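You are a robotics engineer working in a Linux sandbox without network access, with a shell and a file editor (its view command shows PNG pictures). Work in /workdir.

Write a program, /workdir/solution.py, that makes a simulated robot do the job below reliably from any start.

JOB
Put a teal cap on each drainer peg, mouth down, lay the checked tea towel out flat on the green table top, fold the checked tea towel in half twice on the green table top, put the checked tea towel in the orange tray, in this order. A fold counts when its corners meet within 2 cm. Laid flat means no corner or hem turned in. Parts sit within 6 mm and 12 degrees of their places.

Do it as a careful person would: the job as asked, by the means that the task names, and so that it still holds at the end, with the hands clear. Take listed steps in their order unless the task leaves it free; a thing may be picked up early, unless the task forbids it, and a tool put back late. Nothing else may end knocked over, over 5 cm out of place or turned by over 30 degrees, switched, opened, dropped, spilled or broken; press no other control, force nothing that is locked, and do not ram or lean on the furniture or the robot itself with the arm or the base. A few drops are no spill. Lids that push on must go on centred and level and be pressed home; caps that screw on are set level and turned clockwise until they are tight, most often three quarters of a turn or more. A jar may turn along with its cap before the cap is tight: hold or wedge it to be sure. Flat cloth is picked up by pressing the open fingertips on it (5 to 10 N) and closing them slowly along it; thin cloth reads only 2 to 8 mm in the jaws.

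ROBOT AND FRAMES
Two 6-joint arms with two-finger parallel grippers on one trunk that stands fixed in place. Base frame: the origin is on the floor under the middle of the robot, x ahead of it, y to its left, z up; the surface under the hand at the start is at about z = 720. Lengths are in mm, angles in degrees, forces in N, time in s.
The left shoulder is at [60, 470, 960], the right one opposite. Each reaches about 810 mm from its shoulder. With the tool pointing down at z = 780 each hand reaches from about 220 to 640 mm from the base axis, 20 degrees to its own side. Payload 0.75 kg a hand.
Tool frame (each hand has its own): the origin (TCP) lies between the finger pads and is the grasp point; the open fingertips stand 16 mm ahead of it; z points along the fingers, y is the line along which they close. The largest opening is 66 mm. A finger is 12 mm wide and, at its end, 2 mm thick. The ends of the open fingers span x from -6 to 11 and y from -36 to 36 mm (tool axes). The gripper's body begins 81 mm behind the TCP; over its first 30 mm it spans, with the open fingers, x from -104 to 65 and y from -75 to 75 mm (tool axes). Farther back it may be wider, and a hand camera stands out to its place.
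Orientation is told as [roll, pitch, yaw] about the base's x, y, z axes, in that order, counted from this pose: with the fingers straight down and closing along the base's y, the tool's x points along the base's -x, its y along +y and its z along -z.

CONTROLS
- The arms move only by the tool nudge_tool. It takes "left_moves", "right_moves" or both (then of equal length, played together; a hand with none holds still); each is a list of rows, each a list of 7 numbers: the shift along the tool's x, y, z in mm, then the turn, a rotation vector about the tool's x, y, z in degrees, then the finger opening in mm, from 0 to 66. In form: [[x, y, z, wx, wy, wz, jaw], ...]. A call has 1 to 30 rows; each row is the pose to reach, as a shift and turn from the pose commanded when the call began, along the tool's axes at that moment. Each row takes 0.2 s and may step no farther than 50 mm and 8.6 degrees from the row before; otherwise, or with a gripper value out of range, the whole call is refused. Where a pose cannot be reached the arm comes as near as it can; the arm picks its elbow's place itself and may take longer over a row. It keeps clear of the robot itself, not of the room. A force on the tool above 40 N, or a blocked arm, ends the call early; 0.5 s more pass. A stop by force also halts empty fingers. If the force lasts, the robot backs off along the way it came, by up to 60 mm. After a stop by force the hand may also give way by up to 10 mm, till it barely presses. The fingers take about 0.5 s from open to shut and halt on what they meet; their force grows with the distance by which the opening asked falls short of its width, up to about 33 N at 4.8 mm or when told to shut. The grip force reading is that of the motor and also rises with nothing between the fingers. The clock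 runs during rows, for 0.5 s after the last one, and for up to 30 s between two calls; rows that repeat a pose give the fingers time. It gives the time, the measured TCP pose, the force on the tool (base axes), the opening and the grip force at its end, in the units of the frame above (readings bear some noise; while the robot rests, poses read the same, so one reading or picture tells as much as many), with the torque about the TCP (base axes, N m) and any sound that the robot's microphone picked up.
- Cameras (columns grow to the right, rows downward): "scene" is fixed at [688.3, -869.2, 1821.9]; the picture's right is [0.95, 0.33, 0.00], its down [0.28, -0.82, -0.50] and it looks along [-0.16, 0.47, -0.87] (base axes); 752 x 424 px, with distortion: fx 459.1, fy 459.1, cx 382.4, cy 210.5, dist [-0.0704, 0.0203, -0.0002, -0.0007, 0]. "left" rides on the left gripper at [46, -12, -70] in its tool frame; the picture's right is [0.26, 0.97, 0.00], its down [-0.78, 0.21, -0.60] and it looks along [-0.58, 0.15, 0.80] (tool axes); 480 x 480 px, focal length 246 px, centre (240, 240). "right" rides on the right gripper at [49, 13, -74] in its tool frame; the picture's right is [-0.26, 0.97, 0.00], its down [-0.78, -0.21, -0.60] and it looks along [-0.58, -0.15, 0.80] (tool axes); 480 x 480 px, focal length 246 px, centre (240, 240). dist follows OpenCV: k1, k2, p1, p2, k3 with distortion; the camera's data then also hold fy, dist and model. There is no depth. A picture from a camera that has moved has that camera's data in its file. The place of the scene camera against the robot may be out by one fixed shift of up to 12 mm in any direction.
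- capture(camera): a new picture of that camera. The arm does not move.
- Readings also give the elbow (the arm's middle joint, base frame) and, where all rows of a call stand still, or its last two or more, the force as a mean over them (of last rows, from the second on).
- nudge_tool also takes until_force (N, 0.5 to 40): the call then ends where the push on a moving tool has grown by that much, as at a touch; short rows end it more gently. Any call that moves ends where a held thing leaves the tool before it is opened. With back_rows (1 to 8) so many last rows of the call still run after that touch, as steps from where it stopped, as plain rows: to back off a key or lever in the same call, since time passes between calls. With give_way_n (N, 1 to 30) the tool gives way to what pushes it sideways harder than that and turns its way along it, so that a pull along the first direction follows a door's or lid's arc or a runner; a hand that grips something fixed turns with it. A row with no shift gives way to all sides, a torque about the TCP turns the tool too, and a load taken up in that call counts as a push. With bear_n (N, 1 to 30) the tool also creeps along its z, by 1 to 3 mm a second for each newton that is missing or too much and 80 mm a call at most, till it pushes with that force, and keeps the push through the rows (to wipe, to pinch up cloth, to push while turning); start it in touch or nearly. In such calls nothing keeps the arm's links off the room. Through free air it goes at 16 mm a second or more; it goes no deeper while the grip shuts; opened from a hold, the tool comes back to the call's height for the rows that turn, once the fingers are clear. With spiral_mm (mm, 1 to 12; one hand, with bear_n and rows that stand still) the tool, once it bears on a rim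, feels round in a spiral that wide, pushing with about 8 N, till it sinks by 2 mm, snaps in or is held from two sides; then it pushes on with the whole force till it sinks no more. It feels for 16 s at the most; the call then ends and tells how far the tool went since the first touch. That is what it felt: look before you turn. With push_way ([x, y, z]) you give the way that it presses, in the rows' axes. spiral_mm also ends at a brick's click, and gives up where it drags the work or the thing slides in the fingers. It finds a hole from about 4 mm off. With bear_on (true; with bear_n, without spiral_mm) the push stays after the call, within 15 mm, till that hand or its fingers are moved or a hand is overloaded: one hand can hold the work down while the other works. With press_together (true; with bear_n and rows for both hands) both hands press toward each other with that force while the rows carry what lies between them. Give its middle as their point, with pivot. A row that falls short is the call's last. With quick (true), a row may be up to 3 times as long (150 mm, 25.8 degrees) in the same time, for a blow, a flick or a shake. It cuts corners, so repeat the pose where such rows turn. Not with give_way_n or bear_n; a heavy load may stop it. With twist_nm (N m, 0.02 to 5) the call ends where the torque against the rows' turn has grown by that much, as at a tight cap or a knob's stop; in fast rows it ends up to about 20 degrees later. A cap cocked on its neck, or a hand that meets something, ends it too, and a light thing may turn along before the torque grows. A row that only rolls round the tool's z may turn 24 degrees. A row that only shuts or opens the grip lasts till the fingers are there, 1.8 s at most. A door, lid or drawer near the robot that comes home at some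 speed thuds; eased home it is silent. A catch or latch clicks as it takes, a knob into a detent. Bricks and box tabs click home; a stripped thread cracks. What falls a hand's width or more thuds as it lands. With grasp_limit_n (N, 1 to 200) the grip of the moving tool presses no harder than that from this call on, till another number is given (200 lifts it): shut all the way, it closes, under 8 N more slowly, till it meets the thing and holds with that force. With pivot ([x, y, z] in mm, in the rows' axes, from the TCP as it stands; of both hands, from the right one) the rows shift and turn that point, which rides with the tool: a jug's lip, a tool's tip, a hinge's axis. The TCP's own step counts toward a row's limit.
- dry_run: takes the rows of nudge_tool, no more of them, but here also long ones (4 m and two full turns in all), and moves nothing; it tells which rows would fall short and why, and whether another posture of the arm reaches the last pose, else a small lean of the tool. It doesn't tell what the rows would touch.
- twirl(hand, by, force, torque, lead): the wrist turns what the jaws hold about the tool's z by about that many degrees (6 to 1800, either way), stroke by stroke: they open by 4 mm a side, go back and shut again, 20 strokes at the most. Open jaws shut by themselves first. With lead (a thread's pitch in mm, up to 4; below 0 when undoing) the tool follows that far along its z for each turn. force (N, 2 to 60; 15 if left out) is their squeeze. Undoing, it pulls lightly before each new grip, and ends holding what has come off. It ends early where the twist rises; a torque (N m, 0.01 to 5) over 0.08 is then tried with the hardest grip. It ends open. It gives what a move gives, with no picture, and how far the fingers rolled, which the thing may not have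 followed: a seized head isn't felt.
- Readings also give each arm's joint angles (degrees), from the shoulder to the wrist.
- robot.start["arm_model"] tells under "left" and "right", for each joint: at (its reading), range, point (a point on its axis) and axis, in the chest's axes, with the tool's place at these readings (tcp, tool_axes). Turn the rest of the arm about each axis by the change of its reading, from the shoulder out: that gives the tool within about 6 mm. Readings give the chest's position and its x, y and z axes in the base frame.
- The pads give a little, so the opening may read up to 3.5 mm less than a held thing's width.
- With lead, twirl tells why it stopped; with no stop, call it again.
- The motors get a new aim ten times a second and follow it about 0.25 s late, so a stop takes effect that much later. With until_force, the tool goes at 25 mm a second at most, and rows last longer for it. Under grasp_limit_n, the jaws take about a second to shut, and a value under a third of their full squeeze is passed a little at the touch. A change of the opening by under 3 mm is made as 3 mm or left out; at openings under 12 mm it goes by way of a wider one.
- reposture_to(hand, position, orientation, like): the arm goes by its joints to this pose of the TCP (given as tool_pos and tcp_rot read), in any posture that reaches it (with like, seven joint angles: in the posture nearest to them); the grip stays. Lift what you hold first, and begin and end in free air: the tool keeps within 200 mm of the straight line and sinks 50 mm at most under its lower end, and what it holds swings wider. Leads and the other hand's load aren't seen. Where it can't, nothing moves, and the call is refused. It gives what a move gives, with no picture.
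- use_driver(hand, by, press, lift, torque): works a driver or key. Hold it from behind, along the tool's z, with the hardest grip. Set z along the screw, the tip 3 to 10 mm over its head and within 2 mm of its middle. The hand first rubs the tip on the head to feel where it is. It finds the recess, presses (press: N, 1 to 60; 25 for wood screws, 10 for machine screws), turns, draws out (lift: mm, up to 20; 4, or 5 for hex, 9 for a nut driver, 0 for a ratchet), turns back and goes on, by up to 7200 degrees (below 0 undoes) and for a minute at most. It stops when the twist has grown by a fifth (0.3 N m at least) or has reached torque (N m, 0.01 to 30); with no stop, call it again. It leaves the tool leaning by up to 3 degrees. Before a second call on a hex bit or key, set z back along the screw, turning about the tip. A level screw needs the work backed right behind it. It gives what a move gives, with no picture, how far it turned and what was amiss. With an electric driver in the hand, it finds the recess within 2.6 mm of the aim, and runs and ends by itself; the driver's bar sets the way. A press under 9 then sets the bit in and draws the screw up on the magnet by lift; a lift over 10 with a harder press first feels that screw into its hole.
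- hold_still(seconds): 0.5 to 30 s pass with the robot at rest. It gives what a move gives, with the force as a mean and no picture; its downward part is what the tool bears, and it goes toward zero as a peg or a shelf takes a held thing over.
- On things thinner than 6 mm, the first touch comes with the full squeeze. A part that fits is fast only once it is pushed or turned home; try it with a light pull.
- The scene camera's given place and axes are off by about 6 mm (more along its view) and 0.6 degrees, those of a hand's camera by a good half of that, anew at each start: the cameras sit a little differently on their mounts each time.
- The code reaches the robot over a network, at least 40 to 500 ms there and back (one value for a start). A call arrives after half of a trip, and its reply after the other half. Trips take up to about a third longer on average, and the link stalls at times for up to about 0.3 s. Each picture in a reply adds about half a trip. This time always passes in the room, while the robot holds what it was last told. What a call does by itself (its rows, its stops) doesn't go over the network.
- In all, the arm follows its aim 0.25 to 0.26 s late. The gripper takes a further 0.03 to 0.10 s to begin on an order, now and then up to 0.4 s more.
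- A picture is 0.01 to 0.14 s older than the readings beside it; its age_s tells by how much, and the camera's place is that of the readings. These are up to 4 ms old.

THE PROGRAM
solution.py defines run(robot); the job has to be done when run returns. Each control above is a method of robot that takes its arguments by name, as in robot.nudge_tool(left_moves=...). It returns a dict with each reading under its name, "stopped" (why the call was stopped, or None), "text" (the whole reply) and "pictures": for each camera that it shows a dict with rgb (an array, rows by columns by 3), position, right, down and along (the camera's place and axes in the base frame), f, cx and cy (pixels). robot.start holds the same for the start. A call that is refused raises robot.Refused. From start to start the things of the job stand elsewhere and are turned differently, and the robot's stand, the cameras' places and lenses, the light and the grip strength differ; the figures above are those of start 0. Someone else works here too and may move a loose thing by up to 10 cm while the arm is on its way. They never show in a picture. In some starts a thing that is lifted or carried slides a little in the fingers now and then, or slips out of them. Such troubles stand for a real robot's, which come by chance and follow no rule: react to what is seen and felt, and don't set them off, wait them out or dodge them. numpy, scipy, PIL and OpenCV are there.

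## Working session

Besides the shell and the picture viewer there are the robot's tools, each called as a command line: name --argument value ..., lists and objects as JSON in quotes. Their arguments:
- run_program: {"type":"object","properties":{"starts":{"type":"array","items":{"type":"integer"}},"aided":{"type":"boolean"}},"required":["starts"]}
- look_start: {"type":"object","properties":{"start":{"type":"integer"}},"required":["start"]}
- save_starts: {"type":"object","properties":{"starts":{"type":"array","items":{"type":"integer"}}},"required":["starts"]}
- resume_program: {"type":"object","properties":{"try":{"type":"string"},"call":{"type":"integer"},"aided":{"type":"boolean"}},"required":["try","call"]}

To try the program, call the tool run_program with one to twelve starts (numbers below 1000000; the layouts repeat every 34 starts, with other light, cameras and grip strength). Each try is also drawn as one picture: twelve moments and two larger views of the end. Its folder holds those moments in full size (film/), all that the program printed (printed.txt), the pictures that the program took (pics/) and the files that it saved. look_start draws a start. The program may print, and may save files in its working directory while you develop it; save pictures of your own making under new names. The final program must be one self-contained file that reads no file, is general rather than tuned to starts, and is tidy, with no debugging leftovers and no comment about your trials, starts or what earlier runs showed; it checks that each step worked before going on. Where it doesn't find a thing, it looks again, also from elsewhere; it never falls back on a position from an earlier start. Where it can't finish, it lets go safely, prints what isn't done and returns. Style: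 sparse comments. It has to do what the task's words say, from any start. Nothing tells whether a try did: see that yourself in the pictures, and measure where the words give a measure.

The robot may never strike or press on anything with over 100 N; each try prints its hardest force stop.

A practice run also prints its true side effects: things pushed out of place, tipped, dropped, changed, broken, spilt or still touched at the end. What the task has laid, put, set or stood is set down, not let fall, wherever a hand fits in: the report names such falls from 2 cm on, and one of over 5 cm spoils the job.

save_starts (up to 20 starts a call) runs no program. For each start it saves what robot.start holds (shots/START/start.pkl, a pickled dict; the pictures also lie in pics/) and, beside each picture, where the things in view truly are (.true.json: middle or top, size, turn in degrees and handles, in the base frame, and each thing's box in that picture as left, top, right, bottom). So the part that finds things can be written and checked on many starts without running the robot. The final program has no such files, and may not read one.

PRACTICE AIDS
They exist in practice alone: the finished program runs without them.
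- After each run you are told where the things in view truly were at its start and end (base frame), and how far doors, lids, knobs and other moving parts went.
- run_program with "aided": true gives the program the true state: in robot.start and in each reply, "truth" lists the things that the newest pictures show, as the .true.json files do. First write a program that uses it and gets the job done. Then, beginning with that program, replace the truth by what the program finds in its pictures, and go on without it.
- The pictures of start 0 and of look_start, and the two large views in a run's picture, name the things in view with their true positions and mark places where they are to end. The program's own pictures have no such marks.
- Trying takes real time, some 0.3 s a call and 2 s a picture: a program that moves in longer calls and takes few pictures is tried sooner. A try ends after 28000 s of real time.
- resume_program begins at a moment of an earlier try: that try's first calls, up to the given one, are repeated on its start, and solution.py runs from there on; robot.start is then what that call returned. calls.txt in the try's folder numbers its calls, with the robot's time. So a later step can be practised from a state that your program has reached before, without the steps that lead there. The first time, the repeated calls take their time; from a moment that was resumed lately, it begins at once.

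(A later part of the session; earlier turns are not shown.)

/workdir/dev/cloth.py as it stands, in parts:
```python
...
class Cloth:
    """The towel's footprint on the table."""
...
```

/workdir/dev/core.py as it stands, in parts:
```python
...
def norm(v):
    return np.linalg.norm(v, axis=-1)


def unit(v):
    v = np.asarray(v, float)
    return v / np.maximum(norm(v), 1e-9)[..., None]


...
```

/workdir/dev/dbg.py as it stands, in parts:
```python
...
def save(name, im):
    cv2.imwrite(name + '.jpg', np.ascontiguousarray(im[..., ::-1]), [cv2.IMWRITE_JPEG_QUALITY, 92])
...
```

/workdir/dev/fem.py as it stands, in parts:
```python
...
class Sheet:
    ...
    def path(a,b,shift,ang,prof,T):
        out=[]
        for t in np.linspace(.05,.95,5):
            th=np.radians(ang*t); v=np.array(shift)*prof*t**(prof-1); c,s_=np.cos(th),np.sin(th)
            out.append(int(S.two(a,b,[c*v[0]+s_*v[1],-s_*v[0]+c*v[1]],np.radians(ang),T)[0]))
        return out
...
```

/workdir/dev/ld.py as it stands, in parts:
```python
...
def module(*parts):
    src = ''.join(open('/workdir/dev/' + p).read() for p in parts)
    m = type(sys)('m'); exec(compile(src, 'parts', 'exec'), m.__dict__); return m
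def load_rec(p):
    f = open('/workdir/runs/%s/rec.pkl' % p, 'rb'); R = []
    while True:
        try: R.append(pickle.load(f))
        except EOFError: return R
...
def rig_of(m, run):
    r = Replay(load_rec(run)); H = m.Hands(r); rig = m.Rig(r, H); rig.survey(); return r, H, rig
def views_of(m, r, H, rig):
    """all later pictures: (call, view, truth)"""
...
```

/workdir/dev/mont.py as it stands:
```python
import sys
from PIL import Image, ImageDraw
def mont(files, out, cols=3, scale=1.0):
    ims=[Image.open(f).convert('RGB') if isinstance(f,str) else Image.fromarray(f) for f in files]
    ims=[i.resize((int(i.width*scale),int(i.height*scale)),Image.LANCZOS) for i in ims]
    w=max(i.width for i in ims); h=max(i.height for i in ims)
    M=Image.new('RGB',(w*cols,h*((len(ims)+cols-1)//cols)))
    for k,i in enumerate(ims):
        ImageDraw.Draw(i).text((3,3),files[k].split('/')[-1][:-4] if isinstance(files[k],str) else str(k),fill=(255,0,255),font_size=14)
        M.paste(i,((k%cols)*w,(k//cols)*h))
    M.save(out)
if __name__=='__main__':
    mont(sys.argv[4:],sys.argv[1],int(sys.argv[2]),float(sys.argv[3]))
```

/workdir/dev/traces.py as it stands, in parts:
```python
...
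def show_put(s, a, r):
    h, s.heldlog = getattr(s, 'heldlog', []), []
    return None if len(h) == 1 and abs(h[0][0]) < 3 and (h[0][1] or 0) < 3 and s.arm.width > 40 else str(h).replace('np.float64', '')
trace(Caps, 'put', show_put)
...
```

View /workdir/v/m.png

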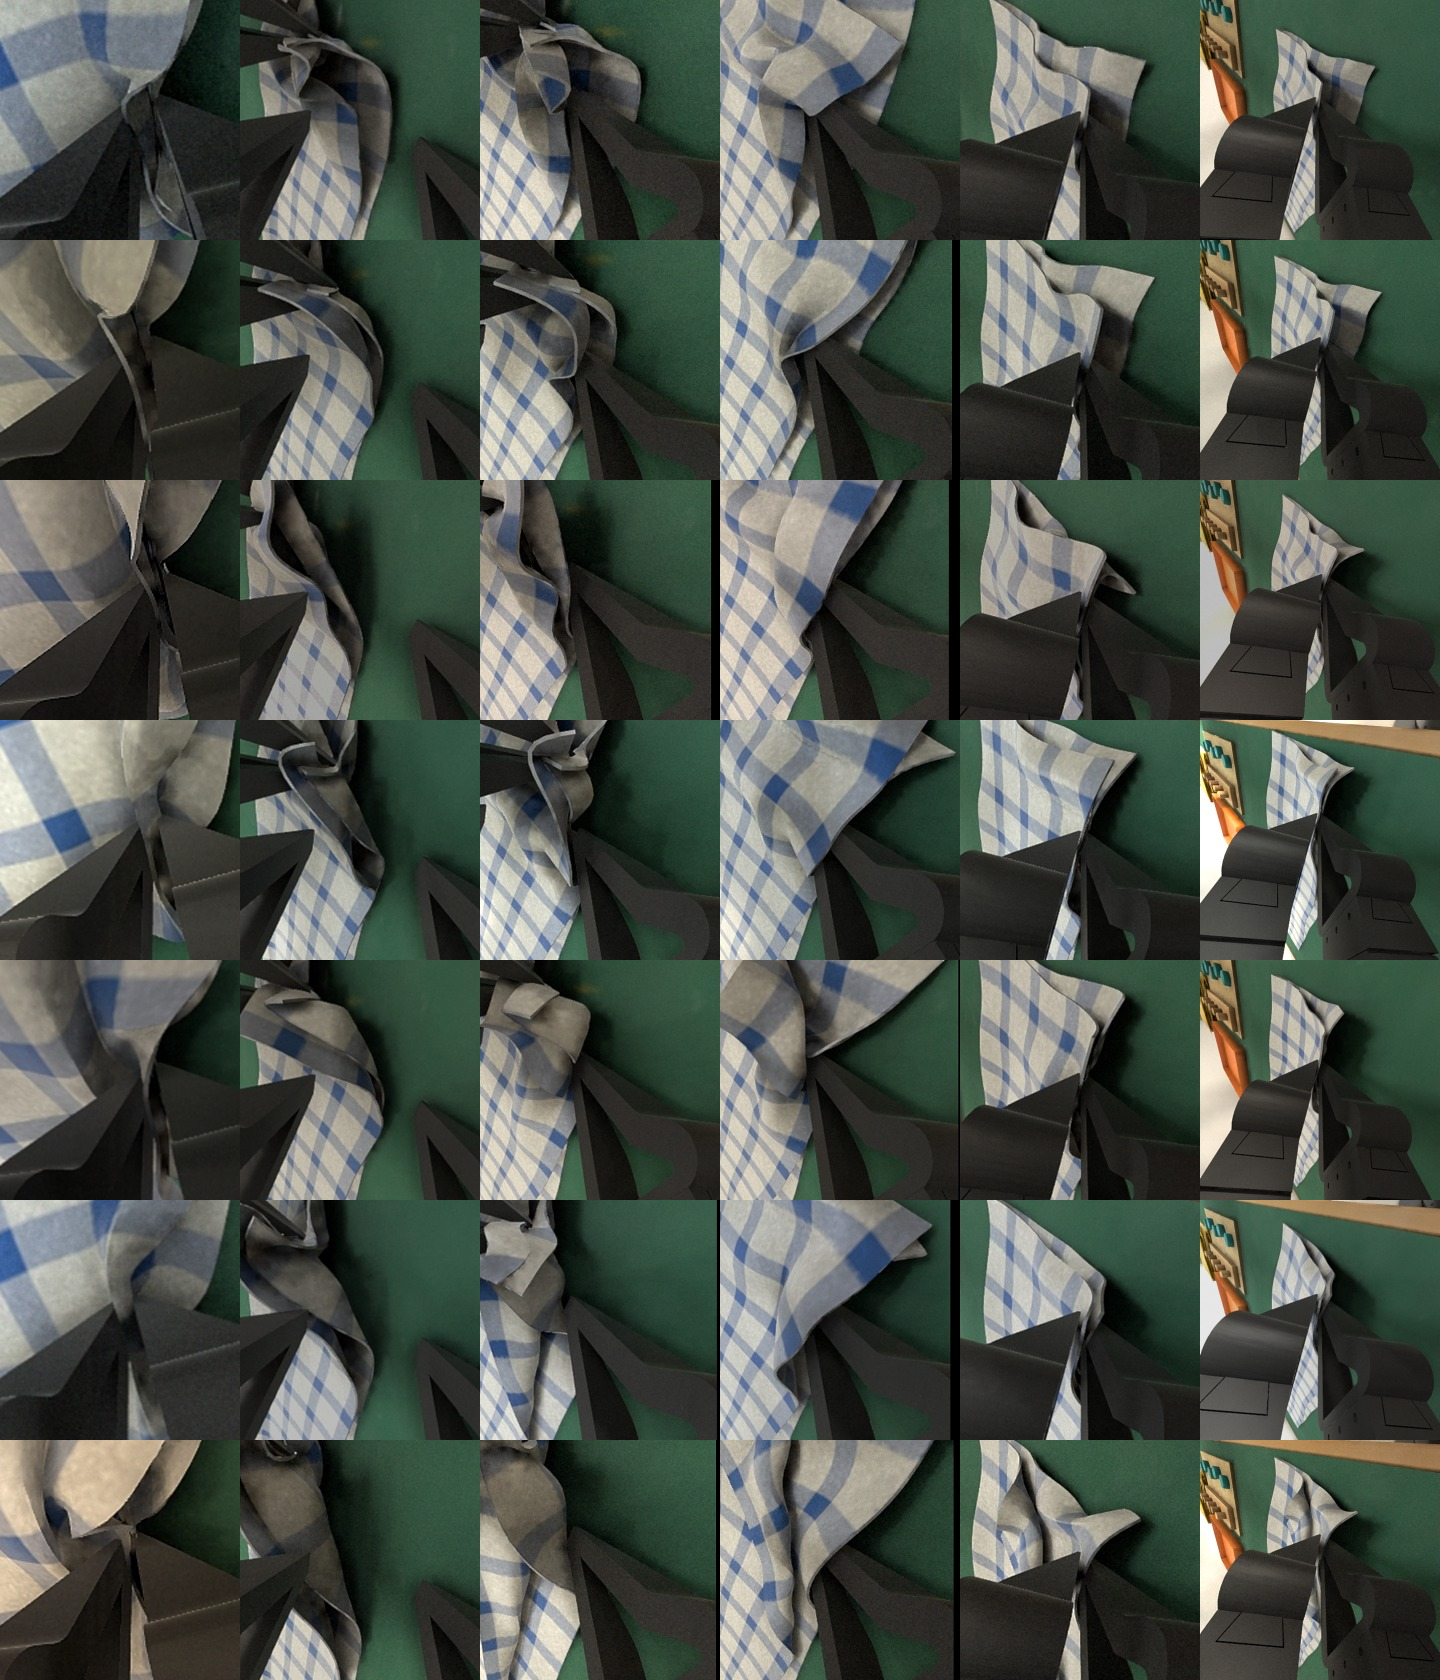

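```bash
cd /workdir && cat dev/ld.py; cat > dev/rel.py <<'E'
import sys; sys.path.insert(0,'/workdir/dev')
from ld import *
import numpy as np
for t in sys.argv[1:]:
    R=load_rec('/workdir/runs/%s/rec.pkl'%t) 
    idx=[i for i,(n,k,q) in enumerate(R) if n=='nudge_tool' and 'left_moves' in k and 'right_moves' in k and [r[6] for r in k['left_moves']][:3]==[5,10,15]]
    i=idx[-1]; print(t,i)
    for n,k,q in R[i-3:i+2]:
        if n=='nudge_tool': print('  ',[(s[0],q[s+'_tool_pos'],q[s+'_ft_force'],q[s+'_width']) for s in ('left','right')], len(k.get('left_moves',[])))
E
python3 dev/rel.py 033_start4 033_start5 033_start8 033_start11; python3 - <<'E'
from PIL import Image
S=[4,5,8,9,11]
im=Image.new('RGB',(7*240,240*len(S)))
for k,s in enumerate(S):
    a=Image.open('/workdir/runs/033_start%d/strip.jpg'%s); W=a.size[0]; im.paste(a.crop((W-8*240,0,W-240,240)),(0,240*k))
im.save('/workdir/v/m.png')
E
```

```text
"""offline: rebuild the rig from a try's record"""
import sys, os, pickle, importlib.util, numpy as np, cv2
sys.path.insert(0, '/workdir/dev')
from mont import mont
def module(*parts):
    src = ''.join(open('/workdir/dev/' + p).read() for p in parts)
    m = type(sys)('m'); exec(compile(src, 'parts', 'exec'), m.__dict__); return m
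def load_rec(p):
    f = open('/workdir/runs/%s/rec.pkl' % p, 'rb'); R = []
    while True:
        try: R.append(pickle.load(f))
        except EOFError: return R
class Replay:
    def __init__(s, R): s.R = R; s.n = 0; s.start = R[0][2]
    def __getattr__(s, name):
        def call(**kw):
            s.n += 1; assert s.R[s.n][0] == name, (s.n, name, s.R[s.n][0]); return s.R[s.n][2]
        return call
def rig_of(m, run):
    r = Replay(load_rec(run)); H = m.Hands(r); rig = m.Rig(r, H); rig.survey(); return r, H, rig
def views_of(m, r, H, rig):
    """all later pictures: (call, view, truth)"""
    out = []
    while r.n + 1 < len(r.R):
        name, kw, q = r.R[r.n + 1]
        if name == 'capture': v = rig.look(kw['camera']); out.append((r.n, v, q.get('truth')))
        else:
            r.n += 1
            if 'left_width' in q:
                for a in H.arms.values(): a.read(q)
    return outTraceback (most recent call last):
  File "/workdir/dev/rel.py", line 5, in <module>
    R=load_rec('/workdir/runs/%s/rec.pkl'%t)
  File "/workdir/dev/ld.py", line 9, in load_rec
    f = open('/workdir/runs/%s/rec.pkl' % p, 'rb'); R = []
FileNotFoundError: [Errno 2] No such file or directory: '/workdir/runs//workdir/runs/033_start4/rec.pkl/rec.pkl'
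```

View /workdir/v/m.png

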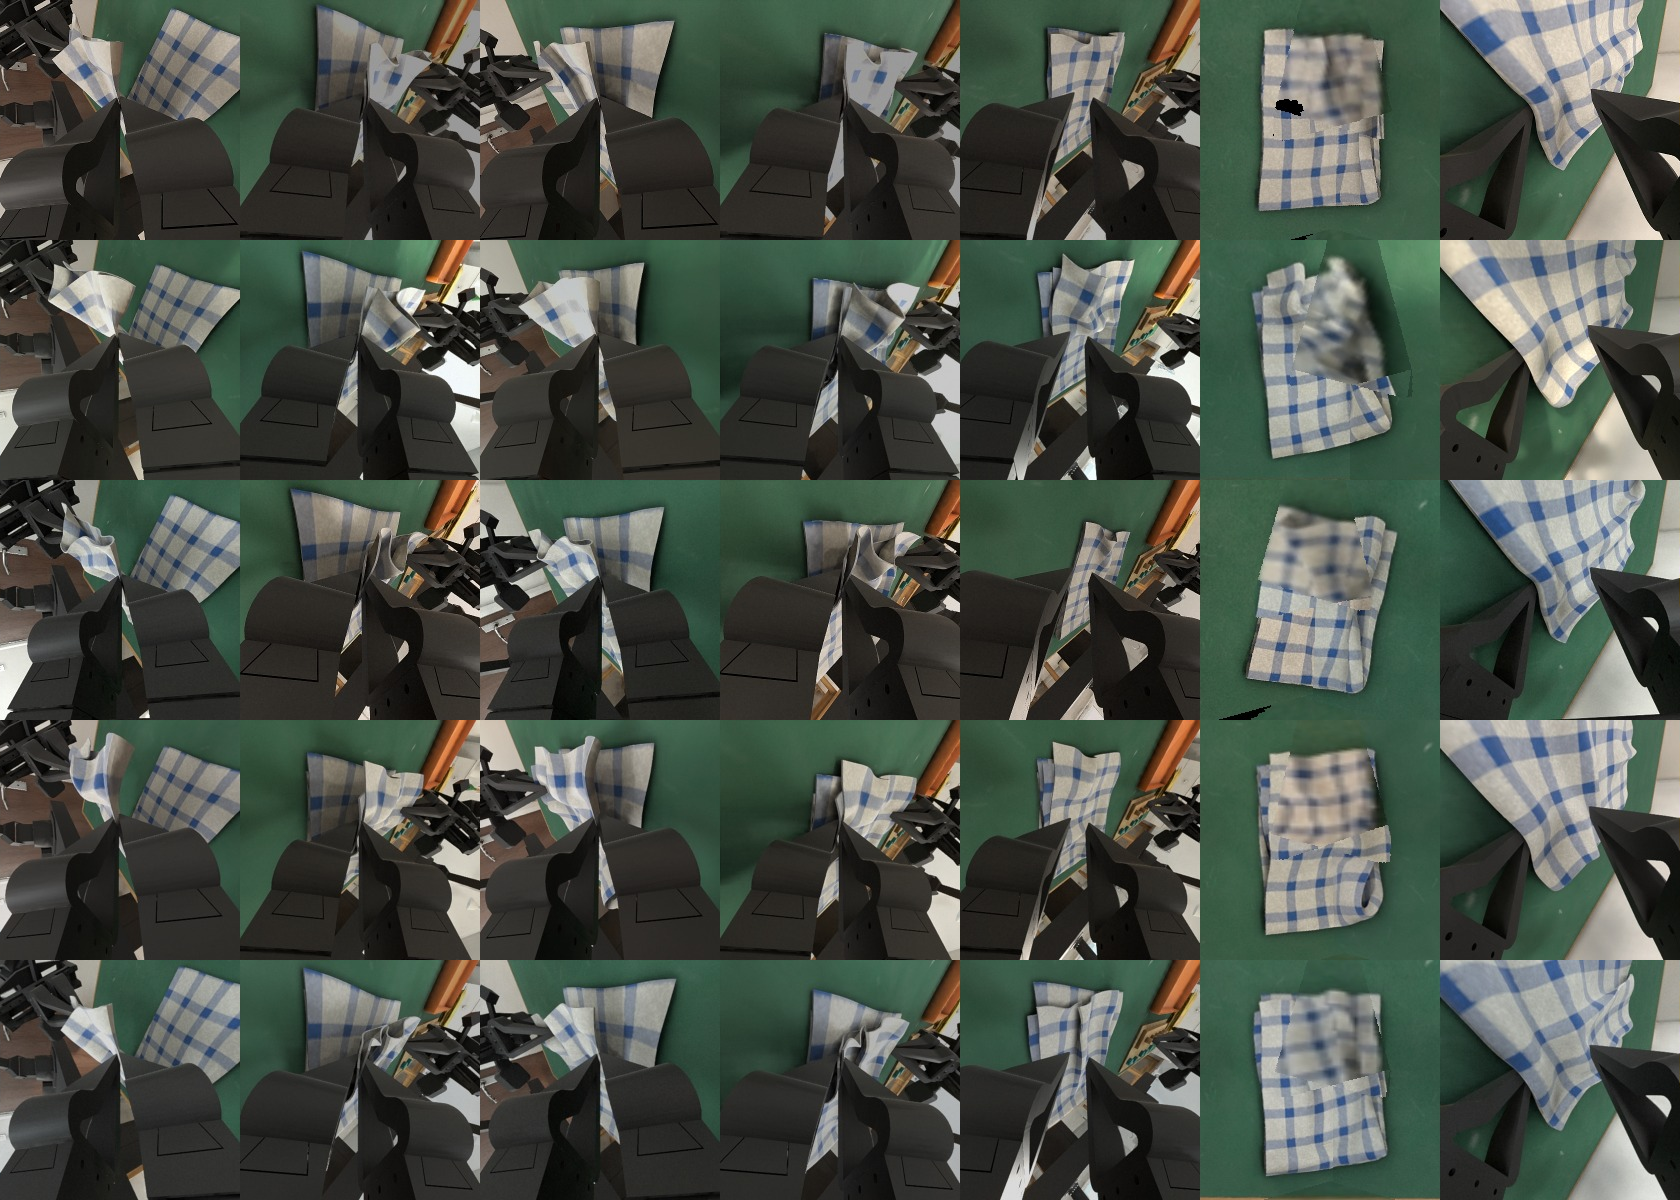

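```bash
cd /workdir && sed -i "s#load_rec('/workdir/runs/%s/rec.pkl'%t)#load_rec(t)#" dev/rel.py && python3 dev/rel.py 033_start4 033_start5 033_start8 033_start11; grep -h "floor\|  pre\|  far" runs/033_start{4,5,8,9,11}/log.txt | sed 's/np.float64//g'
```

```text
033_start4 164
   [('l', [472.6, 108.8, 748.8], [-10.5, 0.1, 5.4], 2.6), ('r', [437.6, -20.2, 739.6], [-1.8, 2.1, -4.8], 2.0)] 2
   [('l', [473.1, 109.2, 748.1], [-8.9, -0.6, 5.1], 2.8), ('r', [437.7, -19.9, 740.6], [-1.7, 3.2, -5.7], 2.0)] 2
   [('l', [481.2, 117.5, 747.3], [8.2, -2.8, -4.0], 15.1), ('r', [443.7, -22.7, 744.3], [2.6, 3.5, -3.5], 14.9)] 4
   [('l', [484.9, 166.2, 802.2], [7.7, -3.2, -5.6], 15.4), ('r', [435.5, -71.3, 803.3], [6.6, 6.0, -6.3], 14.9)] 10
033_start5 160
   [('l', [467.1, 66.3, 743.6], [-4.9, -4.3, 7.6], 3.0), ('r', [453.4, -87.6, 747.7], [1.0, 7.6, -0.6], 2.0)] 2
   [('l', [467.0, 66.4, 743.6], [-7.0, -3.8, 6.1], 3.0), ('r', [453.3, -87.7, 747.5], [1.4, 7.7, -0.1], 2.0)] 2
   [('l', [480.2, 80.7, 743.6], [0.0, 0.2, 1.1], 14.4), ('r', [459.5, -95.4, 746.9], [3.6, 0.8, -4.5], 15.0)] 4
   [('l', [477.4, 132.9, 793.4], [7.7, -3.6, -7.0], 14.7), ('r', [455.5, -145.5, 804.8], [6.4, 3.4, -6.8], 15.0)] 10
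033_start8 184
   [('l', [485.8, 104.6, 744.0], [-11.5, -5.6, 5.3], 2.9), ('r', [456.8, -20.0, 750.8], [-4.9, 3.3, 3.2], 2.0)] 2
   [('l', [485.6, 105.0, 743.8], [-11.2, -6.0, 5.5], 2.9), ('r', [455.1, -20.0, 750.0], [-1.0, 7.3, 2.0], 2.0)] 2
   [('l', [507.1, 132.6, 739.2], [8.4, -1.5, -5.5], 14.5), ('r', [471.2, -35.1, 745.6], [-3.4, -2.6, -3.2], 15.1)] 4
   [('l', [511.4, 178.7, 799.9], [5.8, -2.5, -4.6], 14.5), ('r', [458.4, -82.2, 804.4], [6.3, 5.7, -5.9], 15.1)] 10
033_start11 146
   [('l', [492.4, 44.5, 743.9], [9.5, -7.4, -2.6], 2.5), ('r', [471.4, -87.7, 748.9], [3.9, 3.6, -1.9], 1.8)] 0
   [('l', [492.4, 44.6, 744.0], [9.3, -5.9, -0.8], 2.5), ('r', [470.6, -88.9, 748.3], [4.7, 4.5, -2.0], 1.8)] 0
   [('l', [490.6, 45.1, 743.9], [-5.1, 4.5, 0.2], 15.1), ('r', [471.7, -85.9, 750.2], [-6.3, -4.7, 4.7], 14.8)] 4
   [('l', [491.2, 92.4, 796.8], [8.6, -5.7, -6.4], 15.1), ('r', [466.2, -136.7, 804.9], [7.1, 3.1, -7.4], 14.8)] 10
    floor left [[2, 1, 3, 13, 49.0]]
    floor right [[0, 1, 0, 7, 44.2]]
    far [521, 111] err [-1, -1] guess err [0, 7] end [-17, -151] pair [[35, -1, 2], [-38, 4, 149], [-21, -1, 148], [25, -2, 1]]
    pre [[-12, -3], [-30, -3], [-10, -3], [0, 0]] [43 46  1  2] turn -5
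    floor right [[0, 1, 1, 6, 49.7]]
    floor left [[1, 0, 1, 10, 49.7]]
    floor right [[0, 0, -1, 6, 43.6]]
    far [498, 67] err [-6, -4] guess err [18, -3] end [2, -153] pair [[27, 14, 3], [-20, -13, 165], [-26, -12, 173], [20, 10, 1]]
    pre [[-7, -32], [-8, -18], [-7, -4], [0, 0]] [43 42  1  3] turn 0
    floor right [[0, -2, 0, 8, 49.6]]
    floor left [[1, 0, 0, 6, 49.6]]
    floor left [[2, 0, 0, 6, 49.9]]
    floor right [[-2, 1, 3, 17, 43.2]]
    far [523, 124] err [-9, 9] guess err [-4, 6] end [-9, -153] pair [[38, -1, 2], [-37, 6, 159], [-29, -4, 168], [28, -2, 1]]
    pre [[-8, -11], [-21, -8], [-10, -3], [0, 0]] [58 55  1  2] turn -7
    floor right [[3, 0, 4, 10, 49.3]]
    floor left [[1, 0, 1, 9, 49.4]]
    floor right [[0, 1, 1, 8, 44.2]]
    far [503, 111] err [-3, 1] guess err [11, 12] end [-3, -145] pair [[24, 0, 1], [-26, 9, 149], [-10, -11, 136], [12, 1, 1]]
    pre [[5, -16], [-15, -5], [-11, 1], [0, 0]] [37 47  1  1] turn 1
    floor right [[-1, 0, 1, 9, 49.4]]
    floor left [[2, -2, 1, 9, 49.3]]
    floor right [[1, 0, 1, 5, 44.3]]
    far [529, 45] err [-1, -5] guess err [-13, 11] end [-11, -146] pair [[48, -7, 2], [-46, 9, 153], [-40, 4, 156], [38, -7, 1]]
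    pre [[-27, -2], [-37, 2], [-11, -1], [0, 0]] [57 56  1  2] turn -2
    floor right [[0, 0, -1, 8, 49.0]]
```

```bash
cd /workdir
cat > dev/prev.py <<'E'
import sys; sys.path.insert(0,'/workdir/dev')
from ld import *
m=module('core.py','caps.py','cloth.py'); globals().update({k:v for k,v in m.__dict__.items() if not k.startswith('__')})
def corner_near(cloth, guess, diagonal):
    points = cloth.points[norm(cloth.points - guess) < 70]
    if not len(points): return np.full(2, np.nan)
    reach = points @ unit(diagonal)
    corner = points[reach > reach.max() - 1.5].mean(0)
    return corner if cloth.known[norm(cloth.plan.points - corner) < 9].mean() > .8 else np.full(2, np.nan)
ims=[]
for t in sys.argv[1:]:
    r,H,rig=rig_of(m,t); board=[x for x in r.start['truth'] if x['name']=='draining board'][0]['centre'][:2]; off=rig.board[:2]-board
    i=[i for i,(n,k,q) in enumerate(r.R) if n=='nudge_tool' and 'left_moves' in k and 'right_moves' in k and [x[6] for x in k['left_moves']][:3]==[5,10,15]][-1]
    V=[x for x in views_of(m,r,H,rig) if x[0]<i][-5:]
    for n,v,tr in V:
        C=np.array([x for x in tr if 'towel' in x['name']][0]['own_corners']); low=C[C[:,2]<724.5]; far=low[low[:,0].argmax(),:2]+off
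        c=Cloth([v],rig,722.5 if v.name=='left' else 727)
        e=corner_near(c,far,[1,1]) if v.name=='left' else corner_near(c,far-[0,157],[1,-1])
        print(t,n,v.name,(e-far).round(1))
        lo=((far-[90,200]-c.plan.low)/1.5).astype(int); im=np.dstack([c.mask*255,c.bare*120,c.known*80]).astype(np.uint8)[lo[1]:lo[1]+170,lo[0]:lo[0]+100]
        ims.append(cv2.resize(im,None,fx=2,fy=2,interpolation=0))
cv2.imwrite('/workdir/v/m.png',np.vstack([np.hstack(ims[i:i+10]+[ims[0]*0]*(10-len(ims[i:i+10]))) for i in range(0,len(ims),10)]))
E
python3 dev/prev.py 033_start4 033_start5 033_start8 033_start9 033_start11
```

```text
033_start4 152 left [nan nan]
033_start4 153 right [nan nan]
033_start4 155 left [nan nan]
033_start4 156 right [ -30.  -155.8]
033_start4 163 left [-1.4 -4.3]
033_start5 148 left [nan nan]
033_start5 149 right [nan nan]
033_start5 151 left [-2.9 -1. ]
033_start5 152 right [ -11.9 -156.1]
033_start5 159 left [-3.4  0.5]
033_start8 172 left [nan nan]
033_start8 173 right [nan nan]
033_start8 175 left [nan nan]
033_start8 176 right [ -30.7 -148.4]
033_start8 183 left [-6.5  6.2]
033_start9 133 left [nan nan]
033_start9 134 right [nan nan]
033_start9 136 left [-6.   4.4]
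033_start9 137 right [ -15.  -155.2]
033_start9 141 left [-6.   4.4]
033_start11 134 left [nan nan]
033_start11 135 right [nan nan]
033_start11 137 left [-3.1 -0.4]
033_start11 138 right [ -19.6 -160. ]
033_start11 145 left [-3.1  1.6]
```

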